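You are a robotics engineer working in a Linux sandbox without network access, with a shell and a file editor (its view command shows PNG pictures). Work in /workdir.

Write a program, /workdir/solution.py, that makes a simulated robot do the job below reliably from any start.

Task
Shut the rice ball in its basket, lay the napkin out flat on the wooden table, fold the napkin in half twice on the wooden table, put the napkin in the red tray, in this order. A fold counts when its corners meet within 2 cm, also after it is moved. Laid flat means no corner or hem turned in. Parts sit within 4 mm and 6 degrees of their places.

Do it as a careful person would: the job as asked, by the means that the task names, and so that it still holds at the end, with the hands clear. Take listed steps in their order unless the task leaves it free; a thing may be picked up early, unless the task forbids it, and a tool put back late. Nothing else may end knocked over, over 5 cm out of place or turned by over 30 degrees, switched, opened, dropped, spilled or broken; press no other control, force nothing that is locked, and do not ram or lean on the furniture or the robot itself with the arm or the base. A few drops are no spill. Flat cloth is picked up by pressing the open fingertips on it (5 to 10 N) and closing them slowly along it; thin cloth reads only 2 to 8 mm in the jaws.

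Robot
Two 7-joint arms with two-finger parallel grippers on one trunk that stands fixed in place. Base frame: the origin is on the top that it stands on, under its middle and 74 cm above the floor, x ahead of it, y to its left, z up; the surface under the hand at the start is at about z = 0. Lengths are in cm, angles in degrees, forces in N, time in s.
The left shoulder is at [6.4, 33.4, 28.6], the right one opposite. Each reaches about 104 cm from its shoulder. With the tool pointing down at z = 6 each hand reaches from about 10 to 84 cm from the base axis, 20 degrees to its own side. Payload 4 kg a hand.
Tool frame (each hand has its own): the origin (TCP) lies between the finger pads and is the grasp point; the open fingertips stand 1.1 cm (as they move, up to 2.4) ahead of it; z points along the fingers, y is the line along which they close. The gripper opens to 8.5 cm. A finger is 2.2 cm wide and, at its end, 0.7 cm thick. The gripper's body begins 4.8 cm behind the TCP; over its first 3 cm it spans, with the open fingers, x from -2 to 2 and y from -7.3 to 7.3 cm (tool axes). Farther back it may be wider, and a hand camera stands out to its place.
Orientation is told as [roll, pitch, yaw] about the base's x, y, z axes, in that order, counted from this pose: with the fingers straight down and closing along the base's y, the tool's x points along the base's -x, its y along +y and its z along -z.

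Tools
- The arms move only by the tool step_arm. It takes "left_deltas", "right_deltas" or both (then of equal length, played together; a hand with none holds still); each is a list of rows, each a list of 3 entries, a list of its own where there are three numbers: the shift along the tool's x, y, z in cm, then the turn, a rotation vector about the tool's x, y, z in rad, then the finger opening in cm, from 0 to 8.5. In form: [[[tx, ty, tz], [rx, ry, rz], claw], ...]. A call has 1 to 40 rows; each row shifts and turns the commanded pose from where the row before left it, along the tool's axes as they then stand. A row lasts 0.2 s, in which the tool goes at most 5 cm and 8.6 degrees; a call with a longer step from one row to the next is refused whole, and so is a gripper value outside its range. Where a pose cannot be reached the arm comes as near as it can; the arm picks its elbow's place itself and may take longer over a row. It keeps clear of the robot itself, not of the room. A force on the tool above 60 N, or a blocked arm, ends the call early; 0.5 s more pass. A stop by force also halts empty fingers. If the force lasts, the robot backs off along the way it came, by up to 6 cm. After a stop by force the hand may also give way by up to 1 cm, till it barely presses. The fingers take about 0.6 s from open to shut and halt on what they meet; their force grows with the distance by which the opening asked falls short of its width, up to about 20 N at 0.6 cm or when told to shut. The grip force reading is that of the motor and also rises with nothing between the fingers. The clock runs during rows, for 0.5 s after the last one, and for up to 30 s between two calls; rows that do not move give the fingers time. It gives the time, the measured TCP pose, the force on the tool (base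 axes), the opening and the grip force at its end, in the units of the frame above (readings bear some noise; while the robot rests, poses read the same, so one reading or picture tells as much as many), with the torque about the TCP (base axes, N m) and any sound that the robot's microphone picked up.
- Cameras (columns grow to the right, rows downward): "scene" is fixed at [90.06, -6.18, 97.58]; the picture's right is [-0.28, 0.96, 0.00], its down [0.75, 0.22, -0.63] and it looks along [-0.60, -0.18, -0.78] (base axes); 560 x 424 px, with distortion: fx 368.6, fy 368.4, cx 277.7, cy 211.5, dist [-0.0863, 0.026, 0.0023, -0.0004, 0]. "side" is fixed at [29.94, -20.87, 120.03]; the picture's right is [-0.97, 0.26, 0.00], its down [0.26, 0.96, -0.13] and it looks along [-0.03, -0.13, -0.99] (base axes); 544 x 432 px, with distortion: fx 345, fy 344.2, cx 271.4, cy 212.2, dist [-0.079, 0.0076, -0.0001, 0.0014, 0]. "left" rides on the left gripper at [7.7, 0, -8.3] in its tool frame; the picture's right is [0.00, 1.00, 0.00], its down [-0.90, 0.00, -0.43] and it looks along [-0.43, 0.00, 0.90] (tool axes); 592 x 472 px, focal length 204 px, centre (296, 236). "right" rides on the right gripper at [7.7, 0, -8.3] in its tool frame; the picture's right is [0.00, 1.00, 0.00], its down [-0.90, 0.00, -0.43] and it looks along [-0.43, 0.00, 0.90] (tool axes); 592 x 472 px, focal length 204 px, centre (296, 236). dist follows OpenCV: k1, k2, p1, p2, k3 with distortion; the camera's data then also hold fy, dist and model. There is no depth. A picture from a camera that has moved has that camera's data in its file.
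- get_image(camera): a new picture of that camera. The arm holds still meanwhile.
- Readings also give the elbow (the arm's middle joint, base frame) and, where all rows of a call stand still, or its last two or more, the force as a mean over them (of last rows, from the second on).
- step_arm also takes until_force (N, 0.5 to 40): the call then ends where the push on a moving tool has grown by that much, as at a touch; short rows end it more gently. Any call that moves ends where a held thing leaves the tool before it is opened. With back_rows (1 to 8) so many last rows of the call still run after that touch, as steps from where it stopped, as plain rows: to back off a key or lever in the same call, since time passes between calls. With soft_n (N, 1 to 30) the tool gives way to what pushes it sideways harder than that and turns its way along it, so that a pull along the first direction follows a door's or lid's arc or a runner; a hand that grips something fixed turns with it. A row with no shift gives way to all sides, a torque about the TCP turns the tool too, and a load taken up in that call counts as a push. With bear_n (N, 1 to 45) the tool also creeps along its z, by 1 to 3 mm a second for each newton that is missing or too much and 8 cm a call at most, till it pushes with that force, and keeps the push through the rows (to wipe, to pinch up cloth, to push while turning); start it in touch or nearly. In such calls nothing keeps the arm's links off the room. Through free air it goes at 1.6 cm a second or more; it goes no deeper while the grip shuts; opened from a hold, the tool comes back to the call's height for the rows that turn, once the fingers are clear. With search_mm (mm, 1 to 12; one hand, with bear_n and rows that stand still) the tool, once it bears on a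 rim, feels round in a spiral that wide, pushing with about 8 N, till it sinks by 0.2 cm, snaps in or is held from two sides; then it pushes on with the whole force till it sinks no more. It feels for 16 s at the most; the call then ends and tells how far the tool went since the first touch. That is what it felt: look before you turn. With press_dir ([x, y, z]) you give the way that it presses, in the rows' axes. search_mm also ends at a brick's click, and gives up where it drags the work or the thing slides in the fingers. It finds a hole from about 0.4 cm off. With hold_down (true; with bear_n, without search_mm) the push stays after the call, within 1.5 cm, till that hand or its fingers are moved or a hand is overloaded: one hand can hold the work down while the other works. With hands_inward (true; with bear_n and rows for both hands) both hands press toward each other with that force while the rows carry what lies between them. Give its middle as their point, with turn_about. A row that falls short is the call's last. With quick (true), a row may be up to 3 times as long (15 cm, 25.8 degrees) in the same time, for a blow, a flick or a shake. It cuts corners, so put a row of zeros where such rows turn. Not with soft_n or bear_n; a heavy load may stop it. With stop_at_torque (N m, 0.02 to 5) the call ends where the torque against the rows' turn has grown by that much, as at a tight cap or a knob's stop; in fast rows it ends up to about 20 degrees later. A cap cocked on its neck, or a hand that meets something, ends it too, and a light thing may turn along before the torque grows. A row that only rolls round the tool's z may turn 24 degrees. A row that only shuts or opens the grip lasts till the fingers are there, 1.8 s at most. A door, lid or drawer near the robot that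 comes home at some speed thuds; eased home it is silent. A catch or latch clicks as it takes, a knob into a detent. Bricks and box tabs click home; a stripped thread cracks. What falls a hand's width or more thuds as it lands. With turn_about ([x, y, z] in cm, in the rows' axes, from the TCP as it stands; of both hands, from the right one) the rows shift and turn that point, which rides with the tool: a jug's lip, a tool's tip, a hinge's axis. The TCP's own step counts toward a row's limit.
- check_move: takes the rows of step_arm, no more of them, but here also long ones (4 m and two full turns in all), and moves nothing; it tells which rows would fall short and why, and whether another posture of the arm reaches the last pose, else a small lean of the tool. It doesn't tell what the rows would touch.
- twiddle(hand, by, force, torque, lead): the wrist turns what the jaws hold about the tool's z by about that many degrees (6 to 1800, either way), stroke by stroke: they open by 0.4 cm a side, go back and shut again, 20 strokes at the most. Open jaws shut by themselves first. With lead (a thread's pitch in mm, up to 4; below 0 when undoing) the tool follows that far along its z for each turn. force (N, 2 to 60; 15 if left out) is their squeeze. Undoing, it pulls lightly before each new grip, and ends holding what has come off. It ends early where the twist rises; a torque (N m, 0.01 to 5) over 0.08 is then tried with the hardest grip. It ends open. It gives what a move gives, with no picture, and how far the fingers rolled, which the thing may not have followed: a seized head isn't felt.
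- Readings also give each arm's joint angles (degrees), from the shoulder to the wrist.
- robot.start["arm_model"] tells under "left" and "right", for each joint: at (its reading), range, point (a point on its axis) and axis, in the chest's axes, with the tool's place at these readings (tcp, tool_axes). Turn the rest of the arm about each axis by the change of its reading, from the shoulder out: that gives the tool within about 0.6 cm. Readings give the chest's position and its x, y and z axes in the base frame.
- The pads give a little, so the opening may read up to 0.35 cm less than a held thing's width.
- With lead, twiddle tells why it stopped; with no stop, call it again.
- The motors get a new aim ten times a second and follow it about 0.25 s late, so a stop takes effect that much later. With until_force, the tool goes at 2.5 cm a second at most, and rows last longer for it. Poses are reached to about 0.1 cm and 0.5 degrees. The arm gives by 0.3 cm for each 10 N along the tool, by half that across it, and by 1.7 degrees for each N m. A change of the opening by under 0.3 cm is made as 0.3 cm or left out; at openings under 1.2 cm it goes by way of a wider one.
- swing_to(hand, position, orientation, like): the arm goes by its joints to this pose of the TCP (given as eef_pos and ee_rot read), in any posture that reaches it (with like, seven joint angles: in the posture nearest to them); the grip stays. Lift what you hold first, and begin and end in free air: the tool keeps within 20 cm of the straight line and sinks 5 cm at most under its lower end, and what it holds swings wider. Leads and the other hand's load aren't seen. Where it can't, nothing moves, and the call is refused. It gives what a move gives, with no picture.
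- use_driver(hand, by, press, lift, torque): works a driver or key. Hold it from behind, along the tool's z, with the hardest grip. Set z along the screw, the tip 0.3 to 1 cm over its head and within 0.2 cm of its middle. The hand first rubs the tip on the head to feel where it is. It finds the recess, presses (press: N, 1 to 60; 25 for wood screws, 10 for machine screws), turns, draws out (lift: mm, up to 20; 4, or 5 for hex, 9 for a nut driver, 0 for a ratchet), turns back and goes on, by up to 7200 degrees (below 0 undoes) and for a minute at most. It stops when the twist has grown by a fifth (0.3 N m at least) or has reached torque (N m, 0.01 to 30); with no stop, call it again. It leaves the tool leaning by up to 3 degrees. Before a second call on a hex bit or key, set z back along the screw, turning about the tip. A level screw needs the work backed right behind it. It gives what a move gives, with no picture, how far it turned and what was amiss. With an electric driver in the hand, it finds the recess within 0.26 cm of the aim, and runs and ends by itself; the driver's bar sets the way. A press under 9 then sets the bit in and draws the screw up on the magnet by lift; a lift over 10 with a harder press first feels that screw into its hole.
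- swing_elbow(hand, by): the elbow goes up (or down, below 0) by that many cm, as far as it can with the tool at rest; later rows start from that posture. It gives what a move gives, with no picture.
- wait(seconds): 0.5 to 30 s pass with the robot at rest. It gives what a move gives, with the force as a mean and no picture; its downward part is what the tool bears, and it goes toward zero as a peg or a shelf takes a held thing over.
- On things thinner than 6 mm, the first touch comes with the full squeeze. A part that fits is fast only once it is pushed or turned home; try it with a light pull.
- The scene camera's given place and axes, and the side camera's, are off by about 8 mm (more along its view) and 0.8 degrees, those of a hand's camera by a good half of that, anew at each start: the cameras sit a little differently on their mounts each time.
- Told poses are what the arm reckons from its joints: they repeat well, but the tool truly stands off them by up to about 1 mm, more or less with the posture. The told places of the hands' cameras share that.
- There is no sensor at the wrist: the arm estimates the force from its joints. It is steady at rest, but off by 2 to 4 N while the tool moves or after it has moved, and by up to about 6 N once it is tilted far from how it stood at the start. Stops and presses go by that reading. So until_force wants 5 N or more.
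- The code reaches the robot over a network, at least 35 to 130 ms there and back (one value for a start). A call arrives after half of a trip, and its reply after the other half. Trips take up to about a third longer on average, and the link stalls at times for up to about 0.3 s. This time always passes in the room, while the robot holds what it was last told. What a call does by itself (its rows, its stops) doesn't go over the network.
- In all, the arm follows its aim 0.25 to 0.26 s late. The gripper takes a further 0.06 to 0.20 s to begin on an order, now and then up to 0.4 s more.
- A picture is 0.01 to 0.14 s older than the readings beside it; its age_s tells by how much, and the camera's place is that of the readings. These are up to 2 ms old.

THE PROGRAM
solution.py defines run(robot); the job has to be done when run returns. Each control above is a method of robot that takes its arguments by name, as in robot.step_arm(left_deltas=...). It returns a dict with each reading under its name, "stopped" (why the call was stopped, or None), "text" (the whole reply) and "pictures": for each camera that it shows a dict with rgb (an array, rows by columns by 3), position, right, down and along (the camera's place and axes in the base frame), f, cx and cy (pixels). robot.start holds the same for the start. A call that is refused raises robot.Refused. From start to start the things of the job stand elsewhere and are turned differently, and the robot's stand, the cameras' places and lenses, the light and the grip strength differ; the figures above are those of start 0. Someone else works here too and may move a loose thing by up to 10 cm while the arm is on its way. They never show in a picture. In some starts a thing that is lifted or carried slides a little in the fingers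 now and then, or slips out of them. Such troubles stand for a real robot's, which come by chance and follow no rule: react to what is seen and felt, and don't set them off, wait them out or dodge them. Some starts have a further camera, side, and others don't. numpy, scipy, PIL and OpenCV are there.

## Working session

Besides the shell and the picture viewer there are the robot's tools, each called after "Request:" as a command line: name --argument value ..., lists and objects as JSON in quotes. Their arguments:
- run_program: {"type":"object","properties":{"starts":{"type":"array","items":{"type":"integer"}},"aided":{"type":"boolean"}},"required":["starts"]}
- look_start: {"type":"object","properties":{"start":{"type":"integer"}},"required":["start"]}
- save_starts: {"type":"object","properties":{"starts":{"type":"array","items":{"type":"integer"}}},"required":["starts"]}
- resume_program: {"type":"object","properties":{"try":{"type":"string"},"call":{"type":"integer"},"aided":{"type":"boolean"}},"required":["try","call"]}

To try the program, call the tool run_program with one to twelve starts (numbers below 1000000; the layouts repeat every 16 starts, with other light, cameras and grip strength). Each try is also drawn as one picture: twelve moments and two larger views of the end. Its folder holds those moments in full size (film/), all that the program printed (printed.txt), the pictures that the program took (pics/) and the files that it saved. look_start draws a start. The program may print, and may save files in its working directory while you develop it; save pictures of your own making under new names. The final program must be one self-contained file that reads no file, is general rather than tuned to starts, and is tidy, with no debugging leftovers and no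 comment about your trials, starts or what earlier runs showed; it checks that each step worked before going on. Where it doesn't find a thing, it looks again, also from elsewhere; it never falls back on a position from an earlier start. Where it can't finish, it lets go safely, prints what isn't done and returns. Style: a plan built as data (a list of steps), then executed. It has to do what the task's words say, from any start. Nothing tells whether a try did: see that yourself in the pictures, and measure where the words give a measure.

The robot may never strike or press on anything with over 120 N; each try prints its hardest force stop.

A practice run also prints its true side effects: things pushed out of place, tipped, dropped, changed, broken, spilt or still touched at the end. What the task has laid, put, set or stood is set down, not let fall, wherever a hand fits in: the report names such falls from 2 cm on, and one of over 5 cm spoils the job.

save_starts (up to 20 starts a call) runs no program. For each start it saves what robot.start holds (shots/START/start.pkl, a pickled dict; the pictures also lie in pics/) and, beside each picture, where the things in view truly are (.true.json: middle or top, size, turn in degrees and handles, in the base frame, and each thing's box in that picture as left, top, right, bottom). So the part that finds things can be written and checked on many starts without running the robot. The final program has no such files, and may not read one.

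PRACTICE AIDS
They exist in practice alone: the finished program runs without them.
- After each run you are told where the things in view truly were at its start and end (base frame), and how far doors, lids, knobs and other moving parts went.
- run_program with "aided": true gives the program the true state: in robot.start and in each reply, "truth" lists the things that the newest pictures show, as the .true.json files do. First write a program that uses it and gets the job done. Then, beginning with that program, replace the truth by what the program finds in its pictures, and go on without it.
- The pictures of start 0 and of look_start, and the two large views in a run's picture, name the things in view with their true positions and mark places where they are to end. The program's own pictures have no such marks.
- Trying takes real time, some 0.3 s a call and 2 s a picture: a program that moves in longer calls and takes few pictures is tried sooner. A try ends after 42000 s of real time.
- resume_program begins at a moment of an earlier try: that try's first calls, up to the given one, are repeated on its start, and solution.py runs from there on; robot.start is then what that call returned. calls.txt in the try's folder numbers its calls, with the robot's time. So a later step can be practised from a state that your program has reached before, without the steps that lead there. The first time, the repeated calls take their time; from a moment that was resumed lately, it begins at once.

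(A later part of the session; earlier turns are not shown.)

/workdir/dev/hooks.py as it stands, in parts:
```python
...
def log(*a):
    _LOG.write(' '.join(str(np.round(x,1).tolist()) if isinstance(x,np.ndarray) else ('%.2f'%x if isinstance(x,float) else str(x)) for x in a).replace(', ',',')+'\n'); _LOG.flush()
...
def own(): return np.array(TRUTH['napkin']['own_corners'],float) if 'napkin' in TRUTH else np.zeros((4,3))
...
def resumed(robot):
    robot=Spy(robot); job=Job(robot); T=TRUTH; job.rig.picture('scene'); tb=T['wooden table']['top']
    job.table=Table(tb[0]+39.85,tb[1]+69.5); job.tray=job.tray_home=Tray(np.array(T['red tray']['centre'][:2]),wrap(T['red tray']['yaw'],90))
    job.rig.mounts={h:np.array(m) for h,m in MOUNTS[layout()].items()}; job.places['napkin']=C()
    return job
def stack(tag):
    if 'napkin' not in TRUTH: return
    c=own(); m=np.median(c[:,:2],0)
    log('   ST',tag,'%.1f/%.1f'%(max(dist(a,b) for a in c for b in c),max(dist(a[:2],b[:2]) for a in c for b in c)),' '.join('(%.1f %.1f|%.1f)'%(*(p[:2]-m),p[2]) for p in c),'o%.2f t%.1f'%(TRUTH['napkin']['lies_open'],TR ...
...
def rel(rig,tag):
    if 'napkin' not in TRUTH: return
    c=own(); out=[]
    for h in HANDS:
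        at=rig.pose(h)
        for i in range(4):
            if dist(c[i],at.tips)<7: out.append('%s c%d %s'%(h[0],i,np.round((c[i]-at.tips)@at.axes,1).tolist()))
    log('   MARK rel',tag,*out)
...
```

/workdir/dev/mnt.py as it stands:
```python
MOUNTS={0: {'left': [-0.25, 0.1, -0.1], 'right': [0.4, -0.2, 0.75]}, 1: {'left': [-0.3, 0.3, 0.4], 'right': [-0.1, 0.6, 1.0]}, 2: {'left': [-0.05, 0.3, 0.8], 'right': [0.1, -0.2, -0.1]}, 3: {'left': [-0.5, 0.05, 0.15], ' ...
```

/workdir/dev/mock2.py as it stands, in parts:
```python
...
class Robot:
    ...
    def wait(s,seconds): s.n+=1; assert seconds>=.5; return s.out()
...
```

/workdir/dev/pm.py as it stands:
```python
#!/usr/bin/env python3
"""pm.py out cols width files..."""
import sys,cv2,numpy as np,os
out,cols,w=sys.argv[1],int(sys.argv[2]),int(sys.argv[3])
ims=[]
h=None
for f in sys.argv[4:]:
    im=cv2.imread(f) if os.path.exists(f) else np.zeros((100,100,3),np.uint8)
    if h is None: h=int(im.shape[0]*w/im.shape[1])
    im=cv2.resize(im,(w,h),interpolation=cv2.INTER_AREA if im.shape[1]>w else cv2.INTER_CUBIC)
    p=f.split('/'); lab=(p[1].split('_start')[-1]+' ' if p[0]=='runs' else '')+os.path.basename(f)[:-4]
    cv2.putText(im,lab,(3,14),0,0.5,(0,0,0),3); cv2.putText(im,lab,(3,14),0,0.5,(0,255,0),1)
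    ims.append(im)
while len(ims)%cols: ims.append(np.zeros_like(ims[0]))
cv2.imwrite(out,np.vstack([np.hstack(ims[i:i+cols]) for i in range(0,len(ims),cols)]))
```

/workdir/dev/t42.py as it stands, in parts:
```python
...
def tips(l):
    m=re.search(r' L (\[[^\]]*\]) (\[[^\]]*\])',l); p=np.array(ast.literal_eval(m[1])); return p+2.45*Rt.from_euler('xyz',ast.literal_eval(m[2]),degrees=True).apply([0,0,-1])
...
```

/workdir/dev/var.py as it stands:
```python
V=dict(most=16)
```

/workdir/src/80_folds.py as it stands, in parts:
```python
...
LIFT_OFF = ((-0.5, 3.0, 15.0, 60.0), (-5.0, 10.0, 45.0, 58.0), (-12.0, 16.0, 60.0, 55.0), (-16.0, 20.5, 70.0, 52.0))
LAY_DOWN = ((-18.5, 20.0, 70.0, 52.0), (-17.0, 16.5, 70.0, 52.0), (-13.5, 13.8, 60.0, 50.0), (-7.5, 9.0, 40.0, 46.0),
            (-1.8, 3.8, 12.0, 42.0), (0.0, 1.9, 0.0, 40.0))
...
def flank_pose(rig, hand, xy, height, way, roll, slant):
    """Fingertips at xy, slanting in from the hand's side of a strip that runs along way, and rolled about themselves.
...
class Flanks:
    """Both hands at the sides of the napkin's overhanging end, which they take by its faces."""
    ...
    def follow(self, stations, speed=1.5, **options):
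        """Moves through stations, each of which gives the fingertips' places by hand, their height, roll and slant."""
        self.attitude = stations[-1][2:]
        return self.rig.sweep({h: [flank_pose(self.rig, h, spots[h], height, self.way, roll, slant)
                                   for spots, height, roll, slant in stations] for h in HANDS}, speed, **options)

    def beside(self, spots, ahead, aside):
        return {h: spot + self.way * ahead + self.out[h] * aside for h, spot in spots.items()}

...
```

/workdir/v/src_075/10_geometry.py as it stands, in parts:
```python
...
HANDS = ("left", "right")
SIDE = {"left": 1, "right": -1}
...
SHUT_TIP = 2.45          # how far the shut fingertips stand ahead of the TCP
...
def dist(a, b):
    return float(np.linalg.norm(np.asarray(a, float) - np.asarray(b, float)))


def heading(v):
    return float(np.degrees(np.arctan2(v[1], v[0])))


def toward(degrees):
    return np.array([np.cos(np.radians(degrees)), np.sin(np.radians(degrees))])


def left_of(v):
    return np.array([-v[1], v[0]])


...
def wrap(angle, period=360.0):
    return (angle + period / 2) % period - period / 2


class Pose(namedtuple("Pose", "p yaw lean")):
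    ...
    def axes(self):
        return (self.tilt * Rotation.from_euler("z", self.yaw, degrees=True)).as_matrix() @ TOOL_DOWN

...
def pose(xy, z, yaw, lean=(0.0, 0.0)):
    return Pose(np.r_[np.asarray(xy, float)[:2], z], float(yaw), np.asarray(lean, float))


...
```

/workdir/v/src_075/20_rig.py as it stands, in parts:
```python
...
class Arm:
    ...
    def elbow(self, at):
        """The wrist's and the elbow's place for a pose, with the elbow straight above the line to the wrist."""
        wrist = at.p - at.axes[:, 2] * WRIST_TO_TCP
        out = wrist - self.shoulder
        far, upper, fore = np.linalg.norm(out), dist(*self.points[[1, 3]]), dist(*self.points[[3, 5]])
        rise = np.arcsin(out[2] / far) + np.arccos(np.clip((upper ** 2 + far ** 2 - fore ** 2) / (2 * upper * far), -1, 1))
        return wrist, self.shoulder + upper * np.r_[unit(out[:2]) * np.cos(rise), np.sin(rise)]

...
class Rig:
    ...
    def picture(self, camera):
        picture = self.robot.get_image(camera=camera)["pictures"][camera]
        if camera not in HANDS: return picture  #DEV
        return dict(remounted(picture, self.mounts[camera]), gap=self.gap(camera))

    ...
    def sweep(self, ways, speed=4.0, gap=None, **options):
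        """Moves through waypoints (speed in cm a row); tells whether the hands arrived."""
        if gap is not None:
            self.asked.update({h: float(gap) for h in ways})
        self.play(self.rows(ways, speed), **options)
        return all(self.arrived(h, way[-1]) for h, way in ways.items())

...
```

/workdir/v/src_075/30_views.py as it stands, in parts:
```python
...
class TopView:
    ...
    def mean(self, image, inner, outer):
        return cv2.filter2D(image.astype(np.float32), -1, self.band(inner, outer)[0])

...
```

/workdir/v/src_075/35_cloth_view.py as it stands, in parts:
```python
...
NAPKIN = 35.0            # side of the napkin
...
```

```bash
cd /workdir && for s in 200 202 203 205 207; do echo -n "$s "; grep -B9 "ST hung" runs/076_start$s/log.txt | grep -B1 "PINCH" | head -1 | cut -c1-120; done; cat dev/bv.sh dev/build.sh dev/full.py dev/from.py; cat dev/mounts.py; cat src/90_plan.py
```

```text
200 #222 t=449.0 step_ L [58.5,-2.9,1.5] [-60,0,-10] g0.40/8 F[3,-1,3] el[44,21,42] j7=-126 R [58.4,-18.5,1.4] [61,0,14] g0.
202 #214 t=423.6 step_ L [58.4,-2.5,1.7] [-61,0,-10] g0.32/37 F[0,-2,7] el[44,22,42] j7=-126 R [58.3,-18.4,1.5] [61,0,14] g0
203 #232 t=471.8 step_ L [53.4,-2.4,1.4] [-60,0,-12] g0.44/4 F[2,1,5] el[44,22,44] j7=-119 R [53.5,-18.3,1.2] [60,0,12] g1.0
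205 #286 t=587.9 step_ L [59.0,-2.6,1.5] [-60,0,-12] g0.28/40 F[3,-4,4] el[44,21,41] j7=-128 R [58.8,-18.5,1.3] [60,0,12] g1
207 #235 t=489.7 step_ L [58.6,-2.7,1.8] [-60,0,-12] g0.32/41 F[-2,-4,5] el[44,21,42] j7=-127 R [58.5,-18.4,1.2] [60,0,12] g
#!/bin/bash
# bv.sh experiment "dict args"
cd /workdir; echo "V=dict($2)" > dev/var.py; dev/build.sh dev/var.py $1
#!/bin/bash
# build.sh [experiment files]: src parts + dev hooks + experiment
cd /workdir; cat src/*.py dev/hooks.py dev/draw.py dev/mnt.py "$@" > solution.py; python3 -m py_compile solution.py && python3 -m pyflakes solution.py 2>/dev/null | head
def verdict(job,step,worked):
    if step.act is lay_out and not worked and job.layings>=V.get('most',7): raise Failed('dev: enough layings')
    if step.act in (check_folds,put_in_tray) and V.get('once'): return True
    return worked
def run(robot):
    job=resumed(robot); job.layings=1; names=[s.name for s in PLAN]; index=[s.act.__name__ for s in PLAN].index(V['first'])
    job.phase=np.array(V.get('tc',{}).get(layout(),(0,0)))
    if V.get('park'): make_room(job)
    if V['first'] in ("slide_to_edge","fold_again"): view_folded(job,C()); job.lengths=np.linalg.norm(np.subtract(*job.cloth.ends()),axis=1)
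    elif V['first'] in ('lay_out','fold_once'): find_napkin(job)
    for _ in range(V.get('steps',8)):
        step=PLAN[index]; worked=step.act(job); log('STEP',step.act.__name__,worked,'call',job.rig.robot.n); log('   MARK STEP',step.act.__name__,worked)
        if step.act.__name__==V.get('last','put_in_tray') or not(worked or V.get('redo')): break
        index=index+1 if worked else names.index(step.back or step.name)
"""mounts.py RUN -> dev/mnt.py : MOUNTS by layout"""
import sys,glob,re,numpy as np,os
out={}
for run in sys.argv[1:]:
  for d in sorted(glob.glob('/workdir/runs/%s_start*'%run)):
    cal={'left':[],'right':[]}
    for l in open(d+'/log.txt'):
        m=re.match(r'   CAL (\w+) (\[.*\])',l)
        if m: cal[m[1]].append(np.array(eval(m[2]))/10)
    out[int(d.split('start')[1])%16]={h:np.mean(v[-2:],0).round(2).tolist() for h,v in cal.items()}
open('/workdir/dev/mnt.py','w').write('MOUNTS=%r\n'%out)


# ---------------------------------------------------------------- the plan

# A step's act tells whether it was seen to work. If not, the plan goes back to the step named
# as back, or tries the same one again, unless the step has failed as often as it may.
Step = namedtuple("Step", "name act tries back", defaults=[None])

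CLEAR_TRAY = "see that the tray is empty"
LAY_OUT = "lay the napkin out flat"
TO_EDGE = "slide the napkin's end over the table's edge"
CHECK_FOLDS = "check both folds"
PLAN = [
    Step("find the table's edges and the tray", look_about, 2),
    Step("put the rice ball in the basket", put_ball_in_basket, 6),
    Step("put the lid on the basket", shut_basket, 6),
    Step(CLEAR_TRAY, clear_tray, 6),
    Step("slide the tray aside", make_room, 2),
    Step(LAY_OUT, lay_out, 24),
    Step("see that the corner that will be on top lies flat", choose_top_corner, 5, LAY_OUT),
    Step("fold the napkin in half", fold_once, 4, LAY_OUT),
    Step(TO_EDGE, slide_to_edge, 4, LAY_OUT),
    Step("fold the napkin in half again", fold_again, 5, TO_EDGE),
    Step(CHECK_FOLDS, check_folds, 4, CLEAR_TRAY),
    Step("turn the napkin's open side to the front", turn_square, 4, CLEAR_TRAY),
    Step("slide that side over the table's edge", square_to_edge, 4, CLEAR_TRAY),
    Step("bring the tray", bring_tray, 2),
    Step("put the napkin in the tray", put_in_tray, 5, CLEAR_TRAY),
    Step("slide the tray back", return_tray, 2),
]


def withdraw(job):
    """Sets down whatever is held, returns the tray and takes both hands clear."""
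    rig = job.rig
    if rig.gap("right") > max(1.5, rig.asked["right"] + 0.05):
        set_down(rig, "right")
    drop_cloth(rig)
    return_tray(job)


def run(robot):
    robot = Spy(robot); log('LAYOUT', layout() if 'rice basket' in TRUTH else None)  #DEV
    job, names = Job(robot), [step.name for step in PLAN]
    left, index = [step.tries for step in PLAN], 0
    try:
        while index < len(PLAN):
            step = PLAN[index]
            worked = step.act(job)
            log('STEP', step.act.__name__, worked, 't=%.0f' % job.rig.state['time_s'], 'call', robot.n); worked = verdict(job, step, worked)  #DEV
            left[index] -= not worked
            if not left[index]:
                raise Failed("no try is left")
            index = index + 1 if worked else names.index(step.back or step.name)
        print("Done.")
    except (Failed, robot.Refused) as trouble:
        print("Not done (%s): %s." % (trouble, "; ".join(names[index:])))
        log('FAILED', trouble)  #DEV
        try:
            withdraw(job)
        except (Failed, robot.Refused) as trouble:
            print("The tray is not back in its place (%s)." % trouble)
    job.rig.travel_all({hand: job.rest_pose(hand) for hand in HANDS})
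    log('END', 't=%.0f' % job.rig.state['time_s'], 'real', _time.time() - robot.t0)  #DEV
```

```bash
cd /workdir && python3 dev/mounts.py 075 076 && cat > dev/e40.py <<'EOF'
def run(robot):
    job=resumed(robot); rig=job.rig; rig.asked={h:0.0 for h in HANDS}
    f=Flanks.__new__(Flanks); f.rig=rig; f.spots={h:rig.pose(h).tips[:2] for h in HANDS}
    f.way=toward(np.mean([wrap(rig.pose(h).yaw) for h in HANDS])); f.out={h:SIDE[h]*left_of(f.way) for h in HANDS}
    here=np.mean(list(f.spots.values()),axis=0); there=job.tray.middle+f.way*(NAPKIN/4-1.0-V.get('back',0))
    spots=f.beside(f.spots,0,-V['slack'])
    def stations(origin,path): return [({h:s-here+origin+f.way*a for h,s in spots.items()},*r) for a,*r in path]
    f.follow(stations(here,LIFT_OFF)+stations(there,LAY_DOWN[:1]),2.0); rig.wait(1.0); stack('hung')
    f.follow(stations(there,LAY_DOWN[1:-1]+((0.0,V['h'],0.0,V['slant']),)),1.5)
    stack('down'); log('   MARK abs',own()); rel(rig,'down')
    spots,height={h:rig.pose(h).tips[:2] for h in HANDS},V['h']+V['rise']; a=V['ahead']
    out=[(f.beside(spots,ah,aside),height+up,*f.attitude) for ah,aside,up in V.get('path',((0,0,0),(a,3.8,V.get('up',0.3)),(a,5,3),(a,5,10)))]
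    f.follow(out[:1],0.3,gap=V['gap']); stack('open'); log('   MARK abs',own())
    f.follow(out[1:],V.get('speed',1.5)); stack('free'); log('   MARK abs',own())
EOF
dev/bv.sh dev/e40.py "slack=0.4,h=1.4,slant=40,rise=0.2,gap=1.4,ahead=1.8,back=0.7"
```

```text
(no output)
```

Request:
resume_program --try "076_start207" --call 235 --aided true

```text
start 207: the program ran to its end; ended at 507 s after 6 calls; force stops 0; side effects: rice tray was pushed out of place; picture: runs/077_start207/film.png
truly, at the start (base frame, cm): rice basket middle [50.4, -50.7, 4.0], turned 79.0 degrees; sticky rice ball middle [34.5, -63.5, 3.2], turned -32.0 degrees; woven lid middle [35.6, -81.6, 3.6], turned -128.0 degrees; napkin middle [12.5, -75.2, 1.7], its own corners [[17.6, -72.9, 0.1], [19.6, -83.6, 1.8], [6.5, -83.6, 0.1], [2.1, -63.6, 0.2]], 32% lying open; wooden table top [16.5, -22.5, 0.0], turned -90.0 degrees; rice tray top [38.1, 1.3, 0.4], turned 91.0 degrees; red tray middle [38.1, 1.3, 1.0], turned 91.0 degrees
truly, at the end (base frame, cm): rice basket middle [50.9, -50.9, 4.0], turned 81.0 degrees; sticky rice ball middle [50.8, -51.2, 5.6], turned -30.0 degrees; woven lid middle [50.9, -51.0, 7.6], turned -130.0 degrees; napkin middle [28.8, 0.1, 1.0], its own corners [[36.2, 8.3, 1.4], [35.9, 8.6, 0.9], [35.6, 8.9, 1.2], [36.4, 6.9, 1.1]], 24% lying open; wooden table top [16.5, -22.5, 0.0], turned -90.0 degrees; rice tray top [27.6, 0.0, 0.4], turned 90.0 degrees; red tray middle [27.6, 0.0, 1.0], turned 90.0 degrees
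```

```bash
cd /workdir; cat $(ls -d runs/* | tail -1)/log.txt | cut -c1-200
```

```text
#1 pic scene
#2 t=496.4 step_ L [17.1,6.9,21.2] [-24,-47,-89] g0.28/41 F[-1,-5,0] el[16,28,69] j7=-43 R [17.0,-6.9,21.3] [23,-48,90] g0.28/40 F[2,2,-1] el[17,-31,69] j7=-45 
#3 t=498.1 wait 
   ST hung 1.4/1.3 (-0.1 -0.2|21.6) (0.1 0.2|21.5) (0.2 0.5|21.6) (-0.4 -0.7|21.1) o0.07 t21.8
#4 t=502.7 step_ L [35.0,6.9,3.3] [-40,0,-12] g0.28/41 F[0,-1,3] el[34,18,57] j7=-99 R [34.9,-7.0,3.3] [40,0,12] g0.28/41 F[-3,1,3] el[35,-23,58] j7=-100 
   ST down 1.7/1.3 (0.1 -0.1|3.3) (-0.1 0.2|3.5) (-0.5 0.6|3.8) (0.1 -0.6|2.7) o0.23 t3.8
   MARK abs [[35.5,6.8,3.3],[35.2,7.1,3.5],[34.9,7.5,3.8],[35.5,6.3,2.7]]
   MARK rel down l c0 [-0.5,-0.1,-2.5] l c1 [-0.1,-0.0,-2.8] l c2 [0.2,0.1,-3.2] l c3 [-0.6,-0.0,-1.7]
#5 t=503.9 step_ L [35.0,7.0,3.4] [-40,0,-12] g1.40/0 F[-1,-2,-1] el[34,18,57] j7=-98 R [34.9,-7.0,3.4] [40,0,12] g1.40/0 F[-2,0,0] el[34,-24,58] j7=-100 
   ST open 2.1/1.8 (0.1 -0.1|3.4) (-0.1 0.1|3.4) (-0.6 0.4|3.6) (0.6 -1.0|2.5) o0.23 t4.2
   MARK abs [[35.8,7.3,3.4],[35.5,7.5,3.4],[35.0,7.8,3.6],[36.2,6.4,2.5]]
#6 t=506.9 step_ L [36.8,11.9,13.6] [-40,0,-12] g1.40/0 F[-1,0,-1] el[26,23,64] j7=-115 R [36.6,-12.0,13.5] [40,0,12] g1.40/0 F[-1,0,-2] el[27,-28,65] j7=-119 
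   ST free 2.2/2.2 (0.2 -0.1|1.4) (-0.1 0.2|0.9) (-0.4 0.5|1.2) (0.4 -1.5|1.1) o0.24 t3.3
   MARK abs [[36.2,8.3,1.4],[35.9,8.6,0.9],[35.6,8.9,1.2],[36.4,6.9,1.1]]
```

```bash
cd /workdir && python3 - <<'EOF'
s=open('dev/e40.py').read()
s=s.replace("    stack('down');","    def shot():\n        if V.get('shot'): rig.picture('left'); rig.picture('right')\n    shot(); stack('down');")
s=s.replace("stack('open');","shot(); stack('open');")
s=s.replace("    f.follow(out[1:],V.get('speed',1.5));","    f.follow(out[1:-1],V.get('speed',1.5)); shot();")
open('dev/e40.py','w').write(s)
EOF
dev/bv.sh dev/e40.py "slack=0.4,h=1.4,slant=40,rise=0.2,gap=1.4,ahead=1.8,back=0.7,shot=1"
```

```text
(no output)
```

Request:
resume_program --try "076_start207" --call 235 --aided true

```text
start 207: the program ran to its end; ended at 506 s after 12 calls; force stops 0; side effects: rice tray was pushed out of place; picture: runs/078_start207/film.png
truly, at the start (base frame, cm): rice basket middle [50.4, -50.7, 4.0], turned 79.0 degrees; sticky rice ball middle [34.5, -63.5, 3.2], turned -32.0 degrees; woven lid middle [35.6, -81.6, 3.6], turned -128.0 degrees; napkin middle [12.5, -75.2, 1.7], its own corners [[17.6, -72.9, 0.1], [19.6, -83.6, 1.8], [6.5, -83.6, 0.1], [2.1, -63.6, 0.2]], 32% lying open; wooden table top [16.5, -22.5, 0.0], turned -90.0 degrees; rice tray top [38.1, 1.3, 0.4], turned 91.0 degrees; red tray middle [38.1, 1.3, 1.0], turned 91.0 degrees
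truly, at the end (base frame, cm): rice basket middle [50.9, -50.9, 4.0], turned 81.0 degrees; woven lid middle [50.9, -51.0, 7.6], turned -130.0 degrees; napkin middle [29.0, 0.8, 0.9], its own corners [[36.1, 8.7, 2.9], [36.0, 9.1, 2.6], [35.7, 9.4, 2.8], [36.7, 7.5, 2.2]], 24% lying open; wooden table top [16.5, -22.5, 0.0], turned -90.0 degrees; rice tray top [27.6, 0.0, 0.4], turned 90.0 degrees; red tray middle [27.6, 0.0, 1.0], turned 90.0 degrees
```

```bash
cd /workdir; d=$(ls -dt runs/* | head -1); echo $d; grep -E "ST " $d/log.txt | cut -c1-200; python3 dev/pm.py v/m.png 3 560 $d/p*_left.png $d/p*_right.png
```

```text
runs/078_start207
   ST hung 1.5/1.4 (-0.0 -0.1|21.5) (0.1 0.2|21.5) (0.2 0.6|21.5) (-0.3 -0.8|21.1) o0.08 t21.8
   ST down 1.7/1.3 (0.2 -0.2|3.4) (-0.2 0.1|3.6) (-0.5 0.5|3.9) (0.1 -0.7|2.9) o0.23 t3.9
   ST open 2.3/2.1 (0.2 -0.2|3.8) (-0.1 0.2|3.8) (-0.6 0.5|3.9) (0.9 -1.0|3.0) o0.23 t4.0
   ST free 2.2/2.1 (0.1 -0.2|2.9) (-0.0 0.2|2.6) (-0.3 0.5|2.8) (0.7 -1.4|2.2) o0.24 t3.0
```

View /workdir/v/m.png

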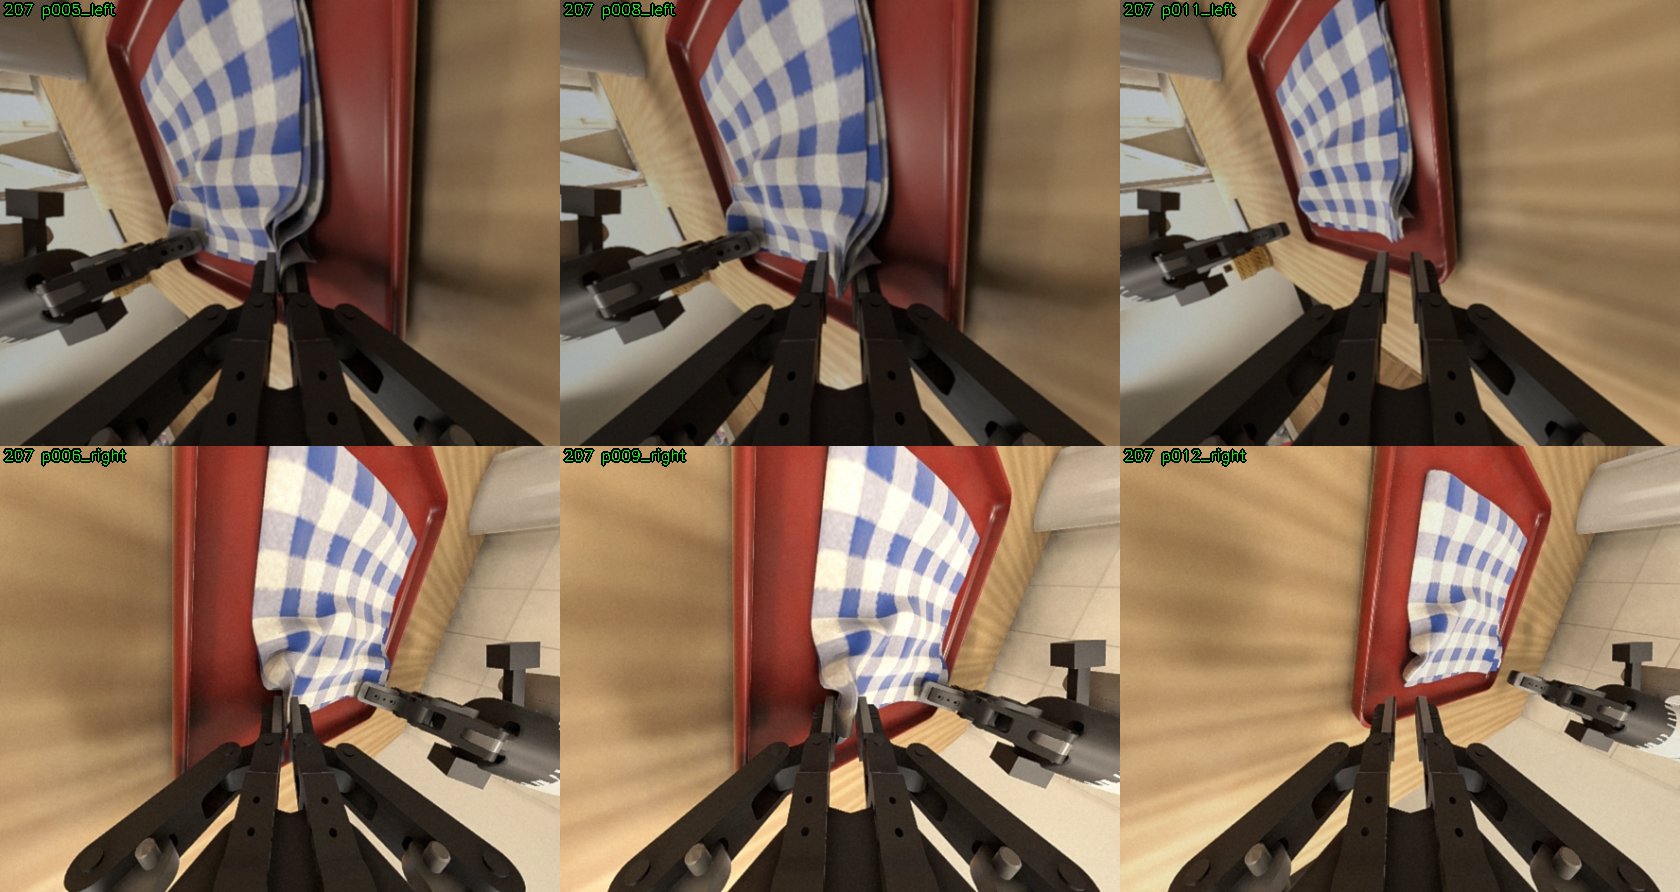

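```bash
cd /workdir && cat > dev/e40.py <<'EOF'
def fp(hand,xy,height,way,roll,slant,back):
    side=SIDE[hand]; turned=heading(way)-side*back
    at=pose(xy,height,turned-side*roll,toward(turned-side*90.0)*slant)
    return at._replace(p=at.p-at.axes[:,2]*SHUT_TIP)
def run(robot):
    job=resumed(robot); rig=job.rig; rig.asked={h:0.0 for h in HANDS}
    f=Flanks.__new__(Flanks); f.rig=rig; f.spots={h:rig.pose(h).tips[:2] for h in HANDS}
    f.way=toward(np.mean([wrap(rig.pose(h).yaw) for h in HANDS])); f.out={h:SIDE[h]*left_of(f.way) for h in HANDS}
    here=np.mean(list(f.spots.values()),axis=0); there=job.tray.middle+f.way*(NAPKIN/4-1.0-V.get('back',0))
    spots=f.beside(f.spots,0,-V['slack'])
    def stations(origin,path): return [({h:s-here+origin+f.way*a for h,s in spots.items()},*r) for a,*r in path]
    def shot(tag):
        stack(tag); log('   MARK abs',own())
        if V.get('shot'): rig.picture('left'); rig.picture('right')
    f.follow(stations(here,LIFT_OFF)+stations(there,LAY_DOWN[:1]),2.0); rig.wait(1.0); stack('hung')
    def P(h,path): return [fp(h,spots[h]-here+there+f.way*a+f.out[h]*o,z,f.way,r,s,b) for a,o,z,r,s,b in path]
    rig.sweep({h:[flank_pose(rig,h,s[h],z,f.way,r,sl) for s,z,r,sl in stations(there,LAY_DOWN[1:3])]+P(h,V['lay']) for h in HANDS},1.5); shot('down')
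    rig.sweep({h:P(h,V['out'][:1]) for h in HANDS},0.3,gap=V['gap']); shot('open')
    rig.sweep({h:P(h,V['out'][1:]) for h in HANDS},V.get('speed',1.0)); rig.wait(1.5); shot('free')
EOF
dev/bv.sh dev/e40.py "slack=0.5,gap=1.5,back=0.7,shot=1,lay=((-7.5,0,9,45,50,5),(-2.0,0,4,32,47,2),(-0.2,-0.1,2.2,28,45,0)),out=((-0.2,-0.1,2.5,28,45,0),(1.5,3.8,2.5,20,45,0),(1.5,5,6,20,45,0))"
```

```text
(no output)
```

Request:
resume_program --try "076_start207" --call 235 --aided true

```text
start 207: the program ran to its end; ended at 514 s after 13 calls; force stops 0; side effects: rice tray was pushed out of place; picture: runs/079_start207/film.png
truly, at the start (base frame, cm): rice basket middle [50.4, -50.7, 4.0], turned 79.0 degrees; sticky rice ball middle [34.5, -63.5, 3.2], turned -32.0 degrees; woven lid middle [35.6, -81.6, 3.6], turned -128.0 degrees; napkin middle [12.5, -75.2, 1.7], its own corners [[17.6, -72.9, 0.1], [19.6, -83.6, 1.8], [6.5, -83.6, 0.1], [2.1, -63.6, 0.2]], 32% lying open; wooden table top [16.5, -22.5, 0.0], turned -90.0 degrees; rice tray top [38.1, 1.3, 0.4], turned 91.0 degrees; red tray middle [38.1, 1.3, 1.0], turned 91.0 degrees
truly, at the end (base frame, cm): rice basket middle [50.9, -50.9, 4.0], turned 81.0 degrees; woven lid middle [50.9, -51.0, 7.6], turned -130.0 degrees; napkin middle [24.8, 0.0, 1.5], its own corners [[29.7, 7.8, 2.1], [30.8, 7.7, 2.4], [30.5, 8.3, 2.2], [28.2, 6.5, 1.4]], 19% lying open; wooden table top [16.5, -22.5, 0.0], turned -90.0 degrees; rice tray top [27.6, 0.0, 0.4], turned 90.0 degrees; red tray middle [27.6, 0.0, 1.0], turned 90.0 degrees
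```

```bash
cd /workdir && cat > dev/r.sh <<'EOF'
#!/bin/bash
cd /workdir; d=$(ls -d runs/* | tail -1); echo $d $(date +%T); grep -E "ST |step_" $d/log.txt | sed -E 's/.* L \[[^]]*\] \[[^]]*\] (g[^ ]*) (F\[[^]]*\]).* R \[[^]]*\] \[[^]]*\] (g[^ ]*) (F\[[^]]*\])[^!]*/\2\4/' | tail -n +3| paste - - | cut -c1-200
ls $d/p*_left.png >/dev/null 2>&1 && python3 - <<E2
import cv2,glob,numpy as np
r=[[cv2.resize(cv2.imread(f)[0:330,100:490],None,fx=1.2,fy=1.2) for f in sorted(glob.glob('$d/p*_%s.png'%h))] for h in('left','right')]
cv2.imwrite('v/m.png',np.vstack([np.hstack(x) for x in r]))
E2
exit 0
EOF
chmod +x dev/r.sh; dev/r.sh
```

```text
runs/079_start207 11:50:54
F[0,-2,0]F[0,1,1]!! the left upper arm leant on something,up to 42 N / hardest press of base,trunk or arm so far: 38 N / stops so far: 1 / stopped in row 12 (left hand): the arm was blocked (upper arm
F[-1,0,0]F[-1,0,0]!! the left upper arm leant on something,up to 5 N / hardest press of base,trunk or arm so far: 38 N / stops so far: 1	   ST open 3.0/2.9 (-0.4 0.0|2.1) (0.7 -0.0|2.4) (0.4 0.6|2.2) 
F[-1,-1,0]F[-1,0,-1]!! the left upper arm leant on something,up to 50 N / hardest press of base,trunk or arm so far: 47 N / stops so far: 2 / stopped in row 4 (left hand): the arm was blocked (upper a
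```

View /workdir/v/m.png

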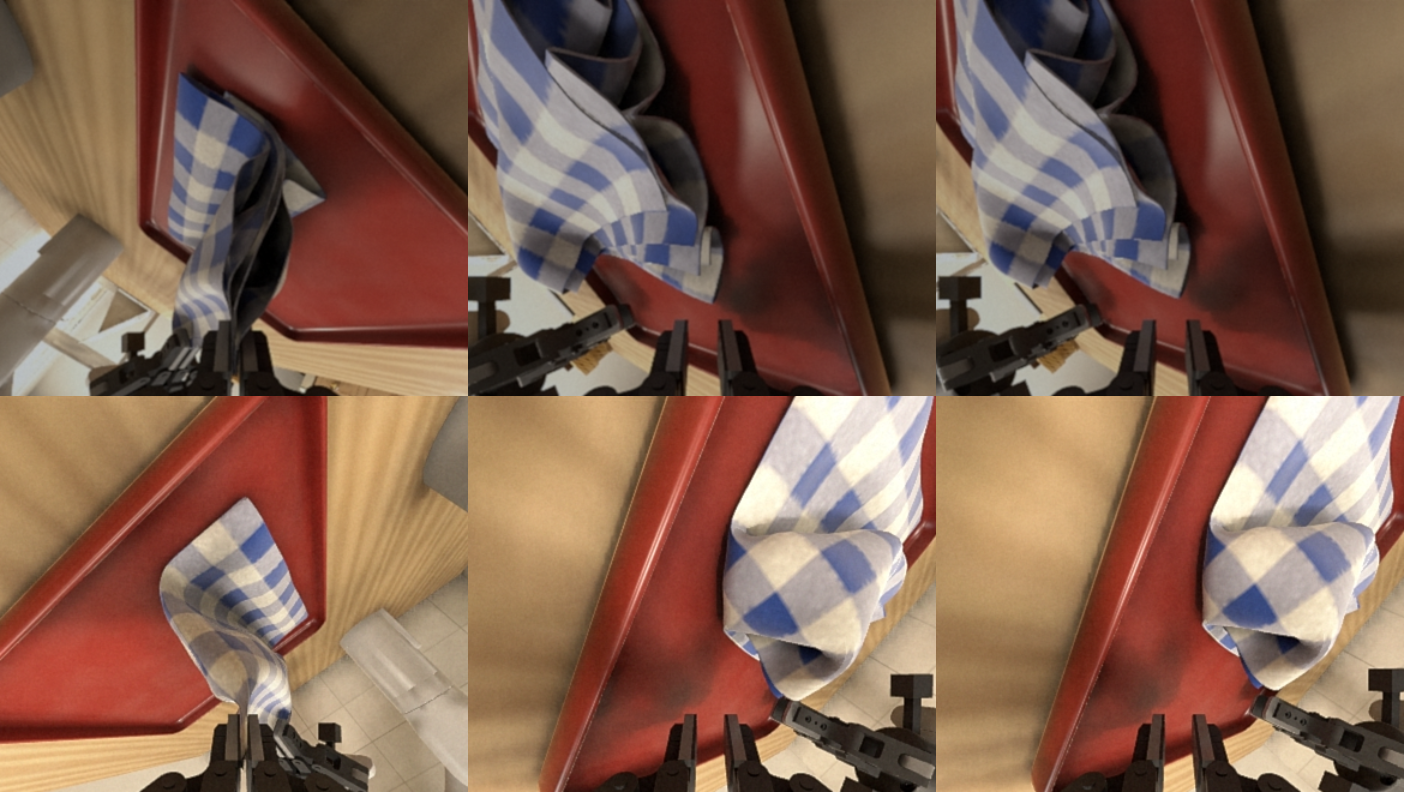

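```bash
cd /workdir && python3 - <<'EOF'
s=open('dev/e40.py').read()
a=s.index('def fp'); b=s.index('def run')
s='''def fp(rig,hand,xy,height,way,roll,slant,back):
    side,arm=SIDE[hand],rig.arms[hand]
    for back in np.arange(back,40,2.0):
        turned=heading(way)-side*back
        at=pose(xy,height,turned-side*roll,toward(turned-side*90.0)*slant)
        at=at._replace(p=at.p-at.axes[:,2]*SHUT_TIP)
        if dist(arm.elbow(at)[0], arm.shoulder) > 26.0: break
    return at
'''+s[b:].replace('fp(h,','fp(rig,h,')
open('dev/e40.py','w').write(s)
EOF
dev/bv.sh dev/e40.py "slack=0.4,gap=1.5,back=0.3,shot=1,lay=((-7.5,0,9,42,46,9),(-2.0,0,4,32,45,4),(-0.2,-0.1,2.2,28,45,0)),out=((-0.2,-0.1,2.5,28,45,0),(1.5,3.8,2.5,20,45,0),(1.5,5,6,20,45,0))"
```

```text
(no output)
```

Request:
resume_program --try "076_start207" --call 235 --aided true

```text
start 207: the program ran to its end; ended at 509 s after 13 calls; force stops 0; side effects: rice tray was pushed out of place; picture: runs/080_start207/film.png
truly, at the start (base frame, cm): rice basket middle [50.4, -50.7, 4.0], turned 79.0 degrees; sticky rice ball middle [34.5, -63.5, 3.2], turned -32.0 degrees; woven lid middle [35.6, -81.6, 3.6], turned -128.0 degrees; napkin middle [12.5, -75.2, 1.7], its own corners [[17.6, -72.9, 0.1], [19.6, -83.6, 1.8], [6.5, -83.6, 0.1], [2.1, -63.6, 0.2]], 32% lying open; wooden table top [16.5, -22.5, 0.0], turned -90.0 degrees; rice tray top [38.1, 1.3, 0.4], turned 91.0 degrees; red tray middle [38.1, 1.3, 1.0], turned 91.0 degrees
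truly, at the end (base frame, cm): rice basket middle [50.9, -50.9, 4.0], turned 81.0 degrees; woven lid middle [50.9, -51.0, 7.6], turned -130.0 degrees; napkin middle [29.1, 0.3, 1.0], its own corners [[36.4, 8.6, 1.2], [36.1, 8.9, 0.6], [35.9, 9.3, 0.7], [36.8, 7.1, 0.9]], 24% lying open; wooden table top [16.5, -22.5, 0.0], turned -90.0 degrees; rice tray top [27.6, 0.0, 0.4], turned 90.0 degrees; red tray middle [27.6, 0.0, 1.0], turned 90.0 degrees
```

```bash
cd /workdir && dev/r.sh
```

```text
runs/080_start207 11:54:07
F[0,-1,0]F[-2,0,1]	   ST down 1.7/1.5 (0.1 -0.2|4.2) (-0.1 0.2|4.2) (-0.5 0.6|4.4) (0.1 -0.8|3.7) o0.22 t4.4
F[-1,-1,-1]F[-2,0,-1]	   ST open 2.4/2.2 (0.1 -0.2|4.4) (-0.0 0.2|4.3) (-0.5 0.7|4.4) (0.8 -1.1|3.6) o0.23 t4.8
F[0,-1,-1]F[-1,1,-2]	   ST free 2.4/2.4 (0.1 -0.2|1.2) (-0.1 0.2|0.6) (-0.4 0.6|0.7) (0.5 -1.7|0.9) o0.24 t3.1
```

View /workdir/v/m.png

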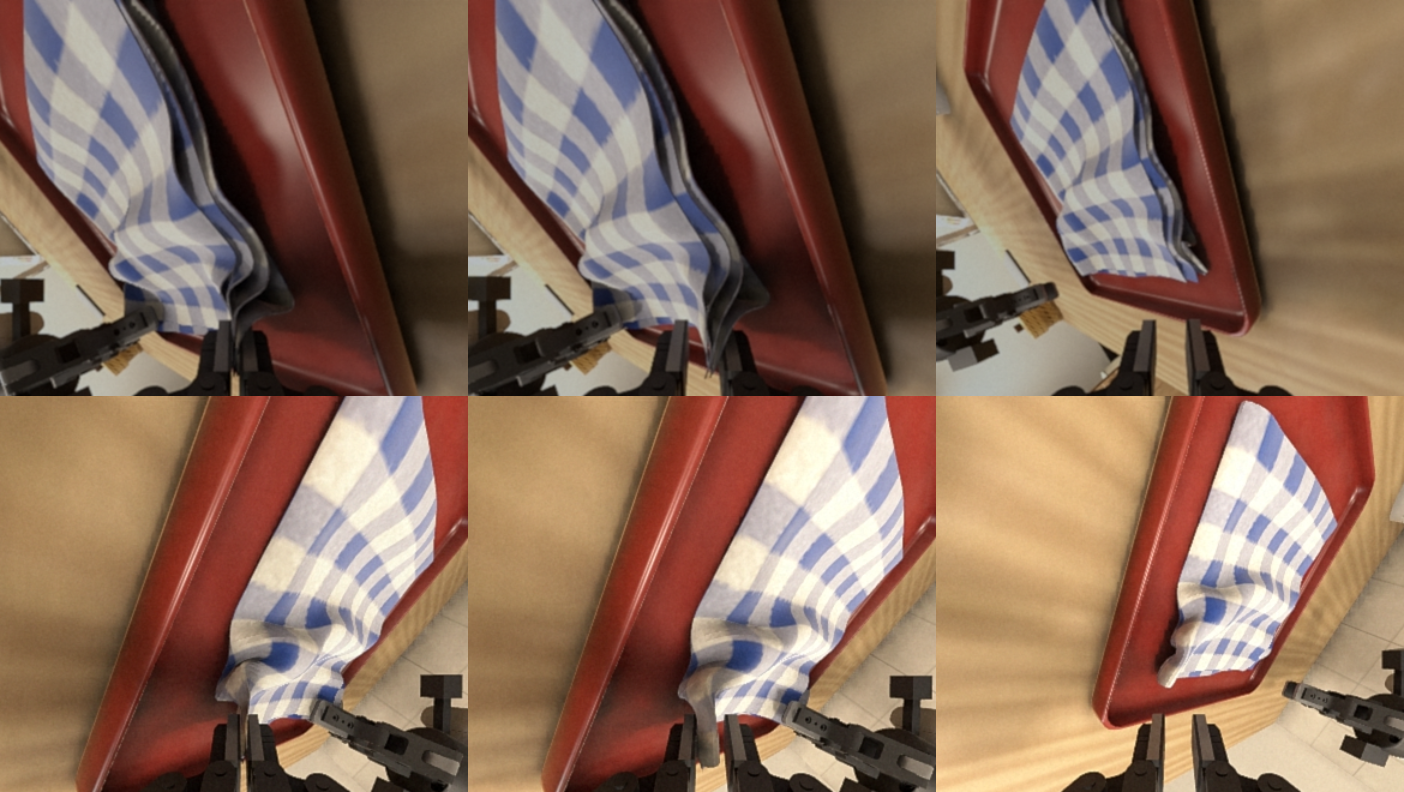

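```bash
cd /workdir && python3 - <<'EOF'
s=open('dev/e40.py').read()
a=s.index('    f.follow(stations(here,LIFT_OFF)')
s=s[:a]+'''    shot('held'); f.follow(stations(here,LIFT_OFF[:2]),2.0); shot('lift')
    f.follow(stations(here,LIFT_OFF[2:])+stations(there,LAY_DOWN[:1]),2.0); rig.wait(1.0); shot('hung')
    f.follow(stations(there,LAY_DOWN[1:4]),1.5); shot('half')
'''
open('dev/e41.py','w').write(s)
EOF
dev/bv.sh dev/e41.py "slack=0.2,shot=1"
```

```text
(no output)
```

Request:
resume_program --try "076_start207" --call 235 --aided true

```text
start 207: the program ran to its end; ended at 504 s after 13 calls; force stops 0; side effects: rice tray was pushed out of place; napkin is still touched; picture: runs/081_start207/film.png
truly, at the start (base frame, cm): rice basket middle [50.4, -50.7, 4.0], turned 79.0 degrees; sticky rice ball middle [34.5, -63.5, 3.2], turned -32.0 degrees; woven lid middle [35.6, -81.6, 3.6], turned -128.0 degrees; napkin middle [12.5, -75.2, 1.7], its own corners [[17.6, -72.9, 0.1], [19.6, -83.6, 1.8], [6.5, -83.6, 0.1], [2.1, -63.6, 0.2]], 32% lying open; wooden table top [16.5, -22.5, 0.0], turned -90.0 degrees; rice tray top [38.1, 1.3, 0.4], turned 91.0 degrees; red tray middle [38.1, 1.3, 1.0], turned 91.0 degrees
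truly, at the end (base frame, cm): rice basket middle [50.9, -50.9, 4.0], turned 81.0 degrees; woven lid middle [50.9, -51.0, 7.6], turned -130.0 degrees; napkin middle [25.5, 0.4, 4.2], its own corners [[28.4, 7.2, 11.0], [28.3, 7.6, 11.0], [28.2, 8.0, 11.1], [28.4, 6.5, 10.5]], 14% lying open; wooden table top [16.5, -22.5, 0.0], turned -90.0 degrees; rice tray top [27.6, 0.0, 0.4], turned 90.0 degrees; red tray middle [27.6, 0.0, 1.0], turned 90.0 degrees
```

```bash
cd /workdir && dev/r.sh; grep -E "ST |step_" runs/081*/log.txt | cut -c1-200
```

```text
runs/081_start207 11:58:32
   ST lift 1.5/1.5 (0.0 -0.2|11.1) (-0.1 0.2|11.0) (-0.2 0.6|11.0) (0.0 -0.9|10.7) o0.18 t11.5	F[-2,-5,-1]F[2,3,-1]
   ST hung 1.5/1.4 (-0.1 -0.2|21.8) (0.1 0.1|21.8) (0.2 0.5|21.8) (-0.4 -0.8|21.4) o0.08 t21.9	F[-1,-3,-1]F[-4,3,1]
   ST half 1.6/1.5 (0.1 -0.2|11.0) (-0.1 0.2|11.0) (-0.2 0.6|11.1) (0.0 -0.9|10.5) o0.14 t11.1	
   ST held 1.6/1.5 (0.2 -0.2|1.8) (-0.1 0.1|1.9) (-0.4 0.5|2.0) (0.1 -0.9|1.5) o0.25 t2.0
#4 t=492.5 step_ L [53.5,-2.8,10.8] [-48,-36,-36] g0.28/40 F[-1,-1,-2] el[38,21,52] j7=-83 R [53.2,-18.1,11.3] [48,-37,37] g0.60/21 F[-3,-1,0] el[40,-36,53] j7=-74 
   ST lift 1.5/1.5 (0.0 -0.2|11.1) (-0.1 0.2|11.0) (-0.2 0.6|11.0) (0.0 -0.9|10.7) o0.18 t11.5
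#7 t=498.2 step_ L [17.7,7.0,21.5] [-24,-48,-87] g0.28/41 F[-2,-5,-1] el[16,29,69] j7=-43 R [17.8,-7.2,21.6] [24,-48,88] g0.28/40 F[2,3,-1] el[17,-31,69] j7=-46 
   ST hung 1.5/1.4 (-0.1 -0.2|21.8) (0.1 0.1|21.8) (0.2 0.5|21.8) (-0.4 -0.8|21.4) o0.08 t21.9
#11 t=503.2 step_ L [28.2,7.4,10.7] [-38,-28,-39] g0.28/41 F[-1,-3,-1] el[28,23,63] j7=-54 R [28.0,-7.3,10.7] [39,-27,40] g0.28/41 F[-4,3,1] el[29,-28,64] j7=-56 
   ST half 1.6/1.5 (0.1 -0.2|11.0) (-0.1 0.2|11.0) (-0.2 0.6|11.1) (0.0 -0.9|10.5) o0.14 t11.1
```

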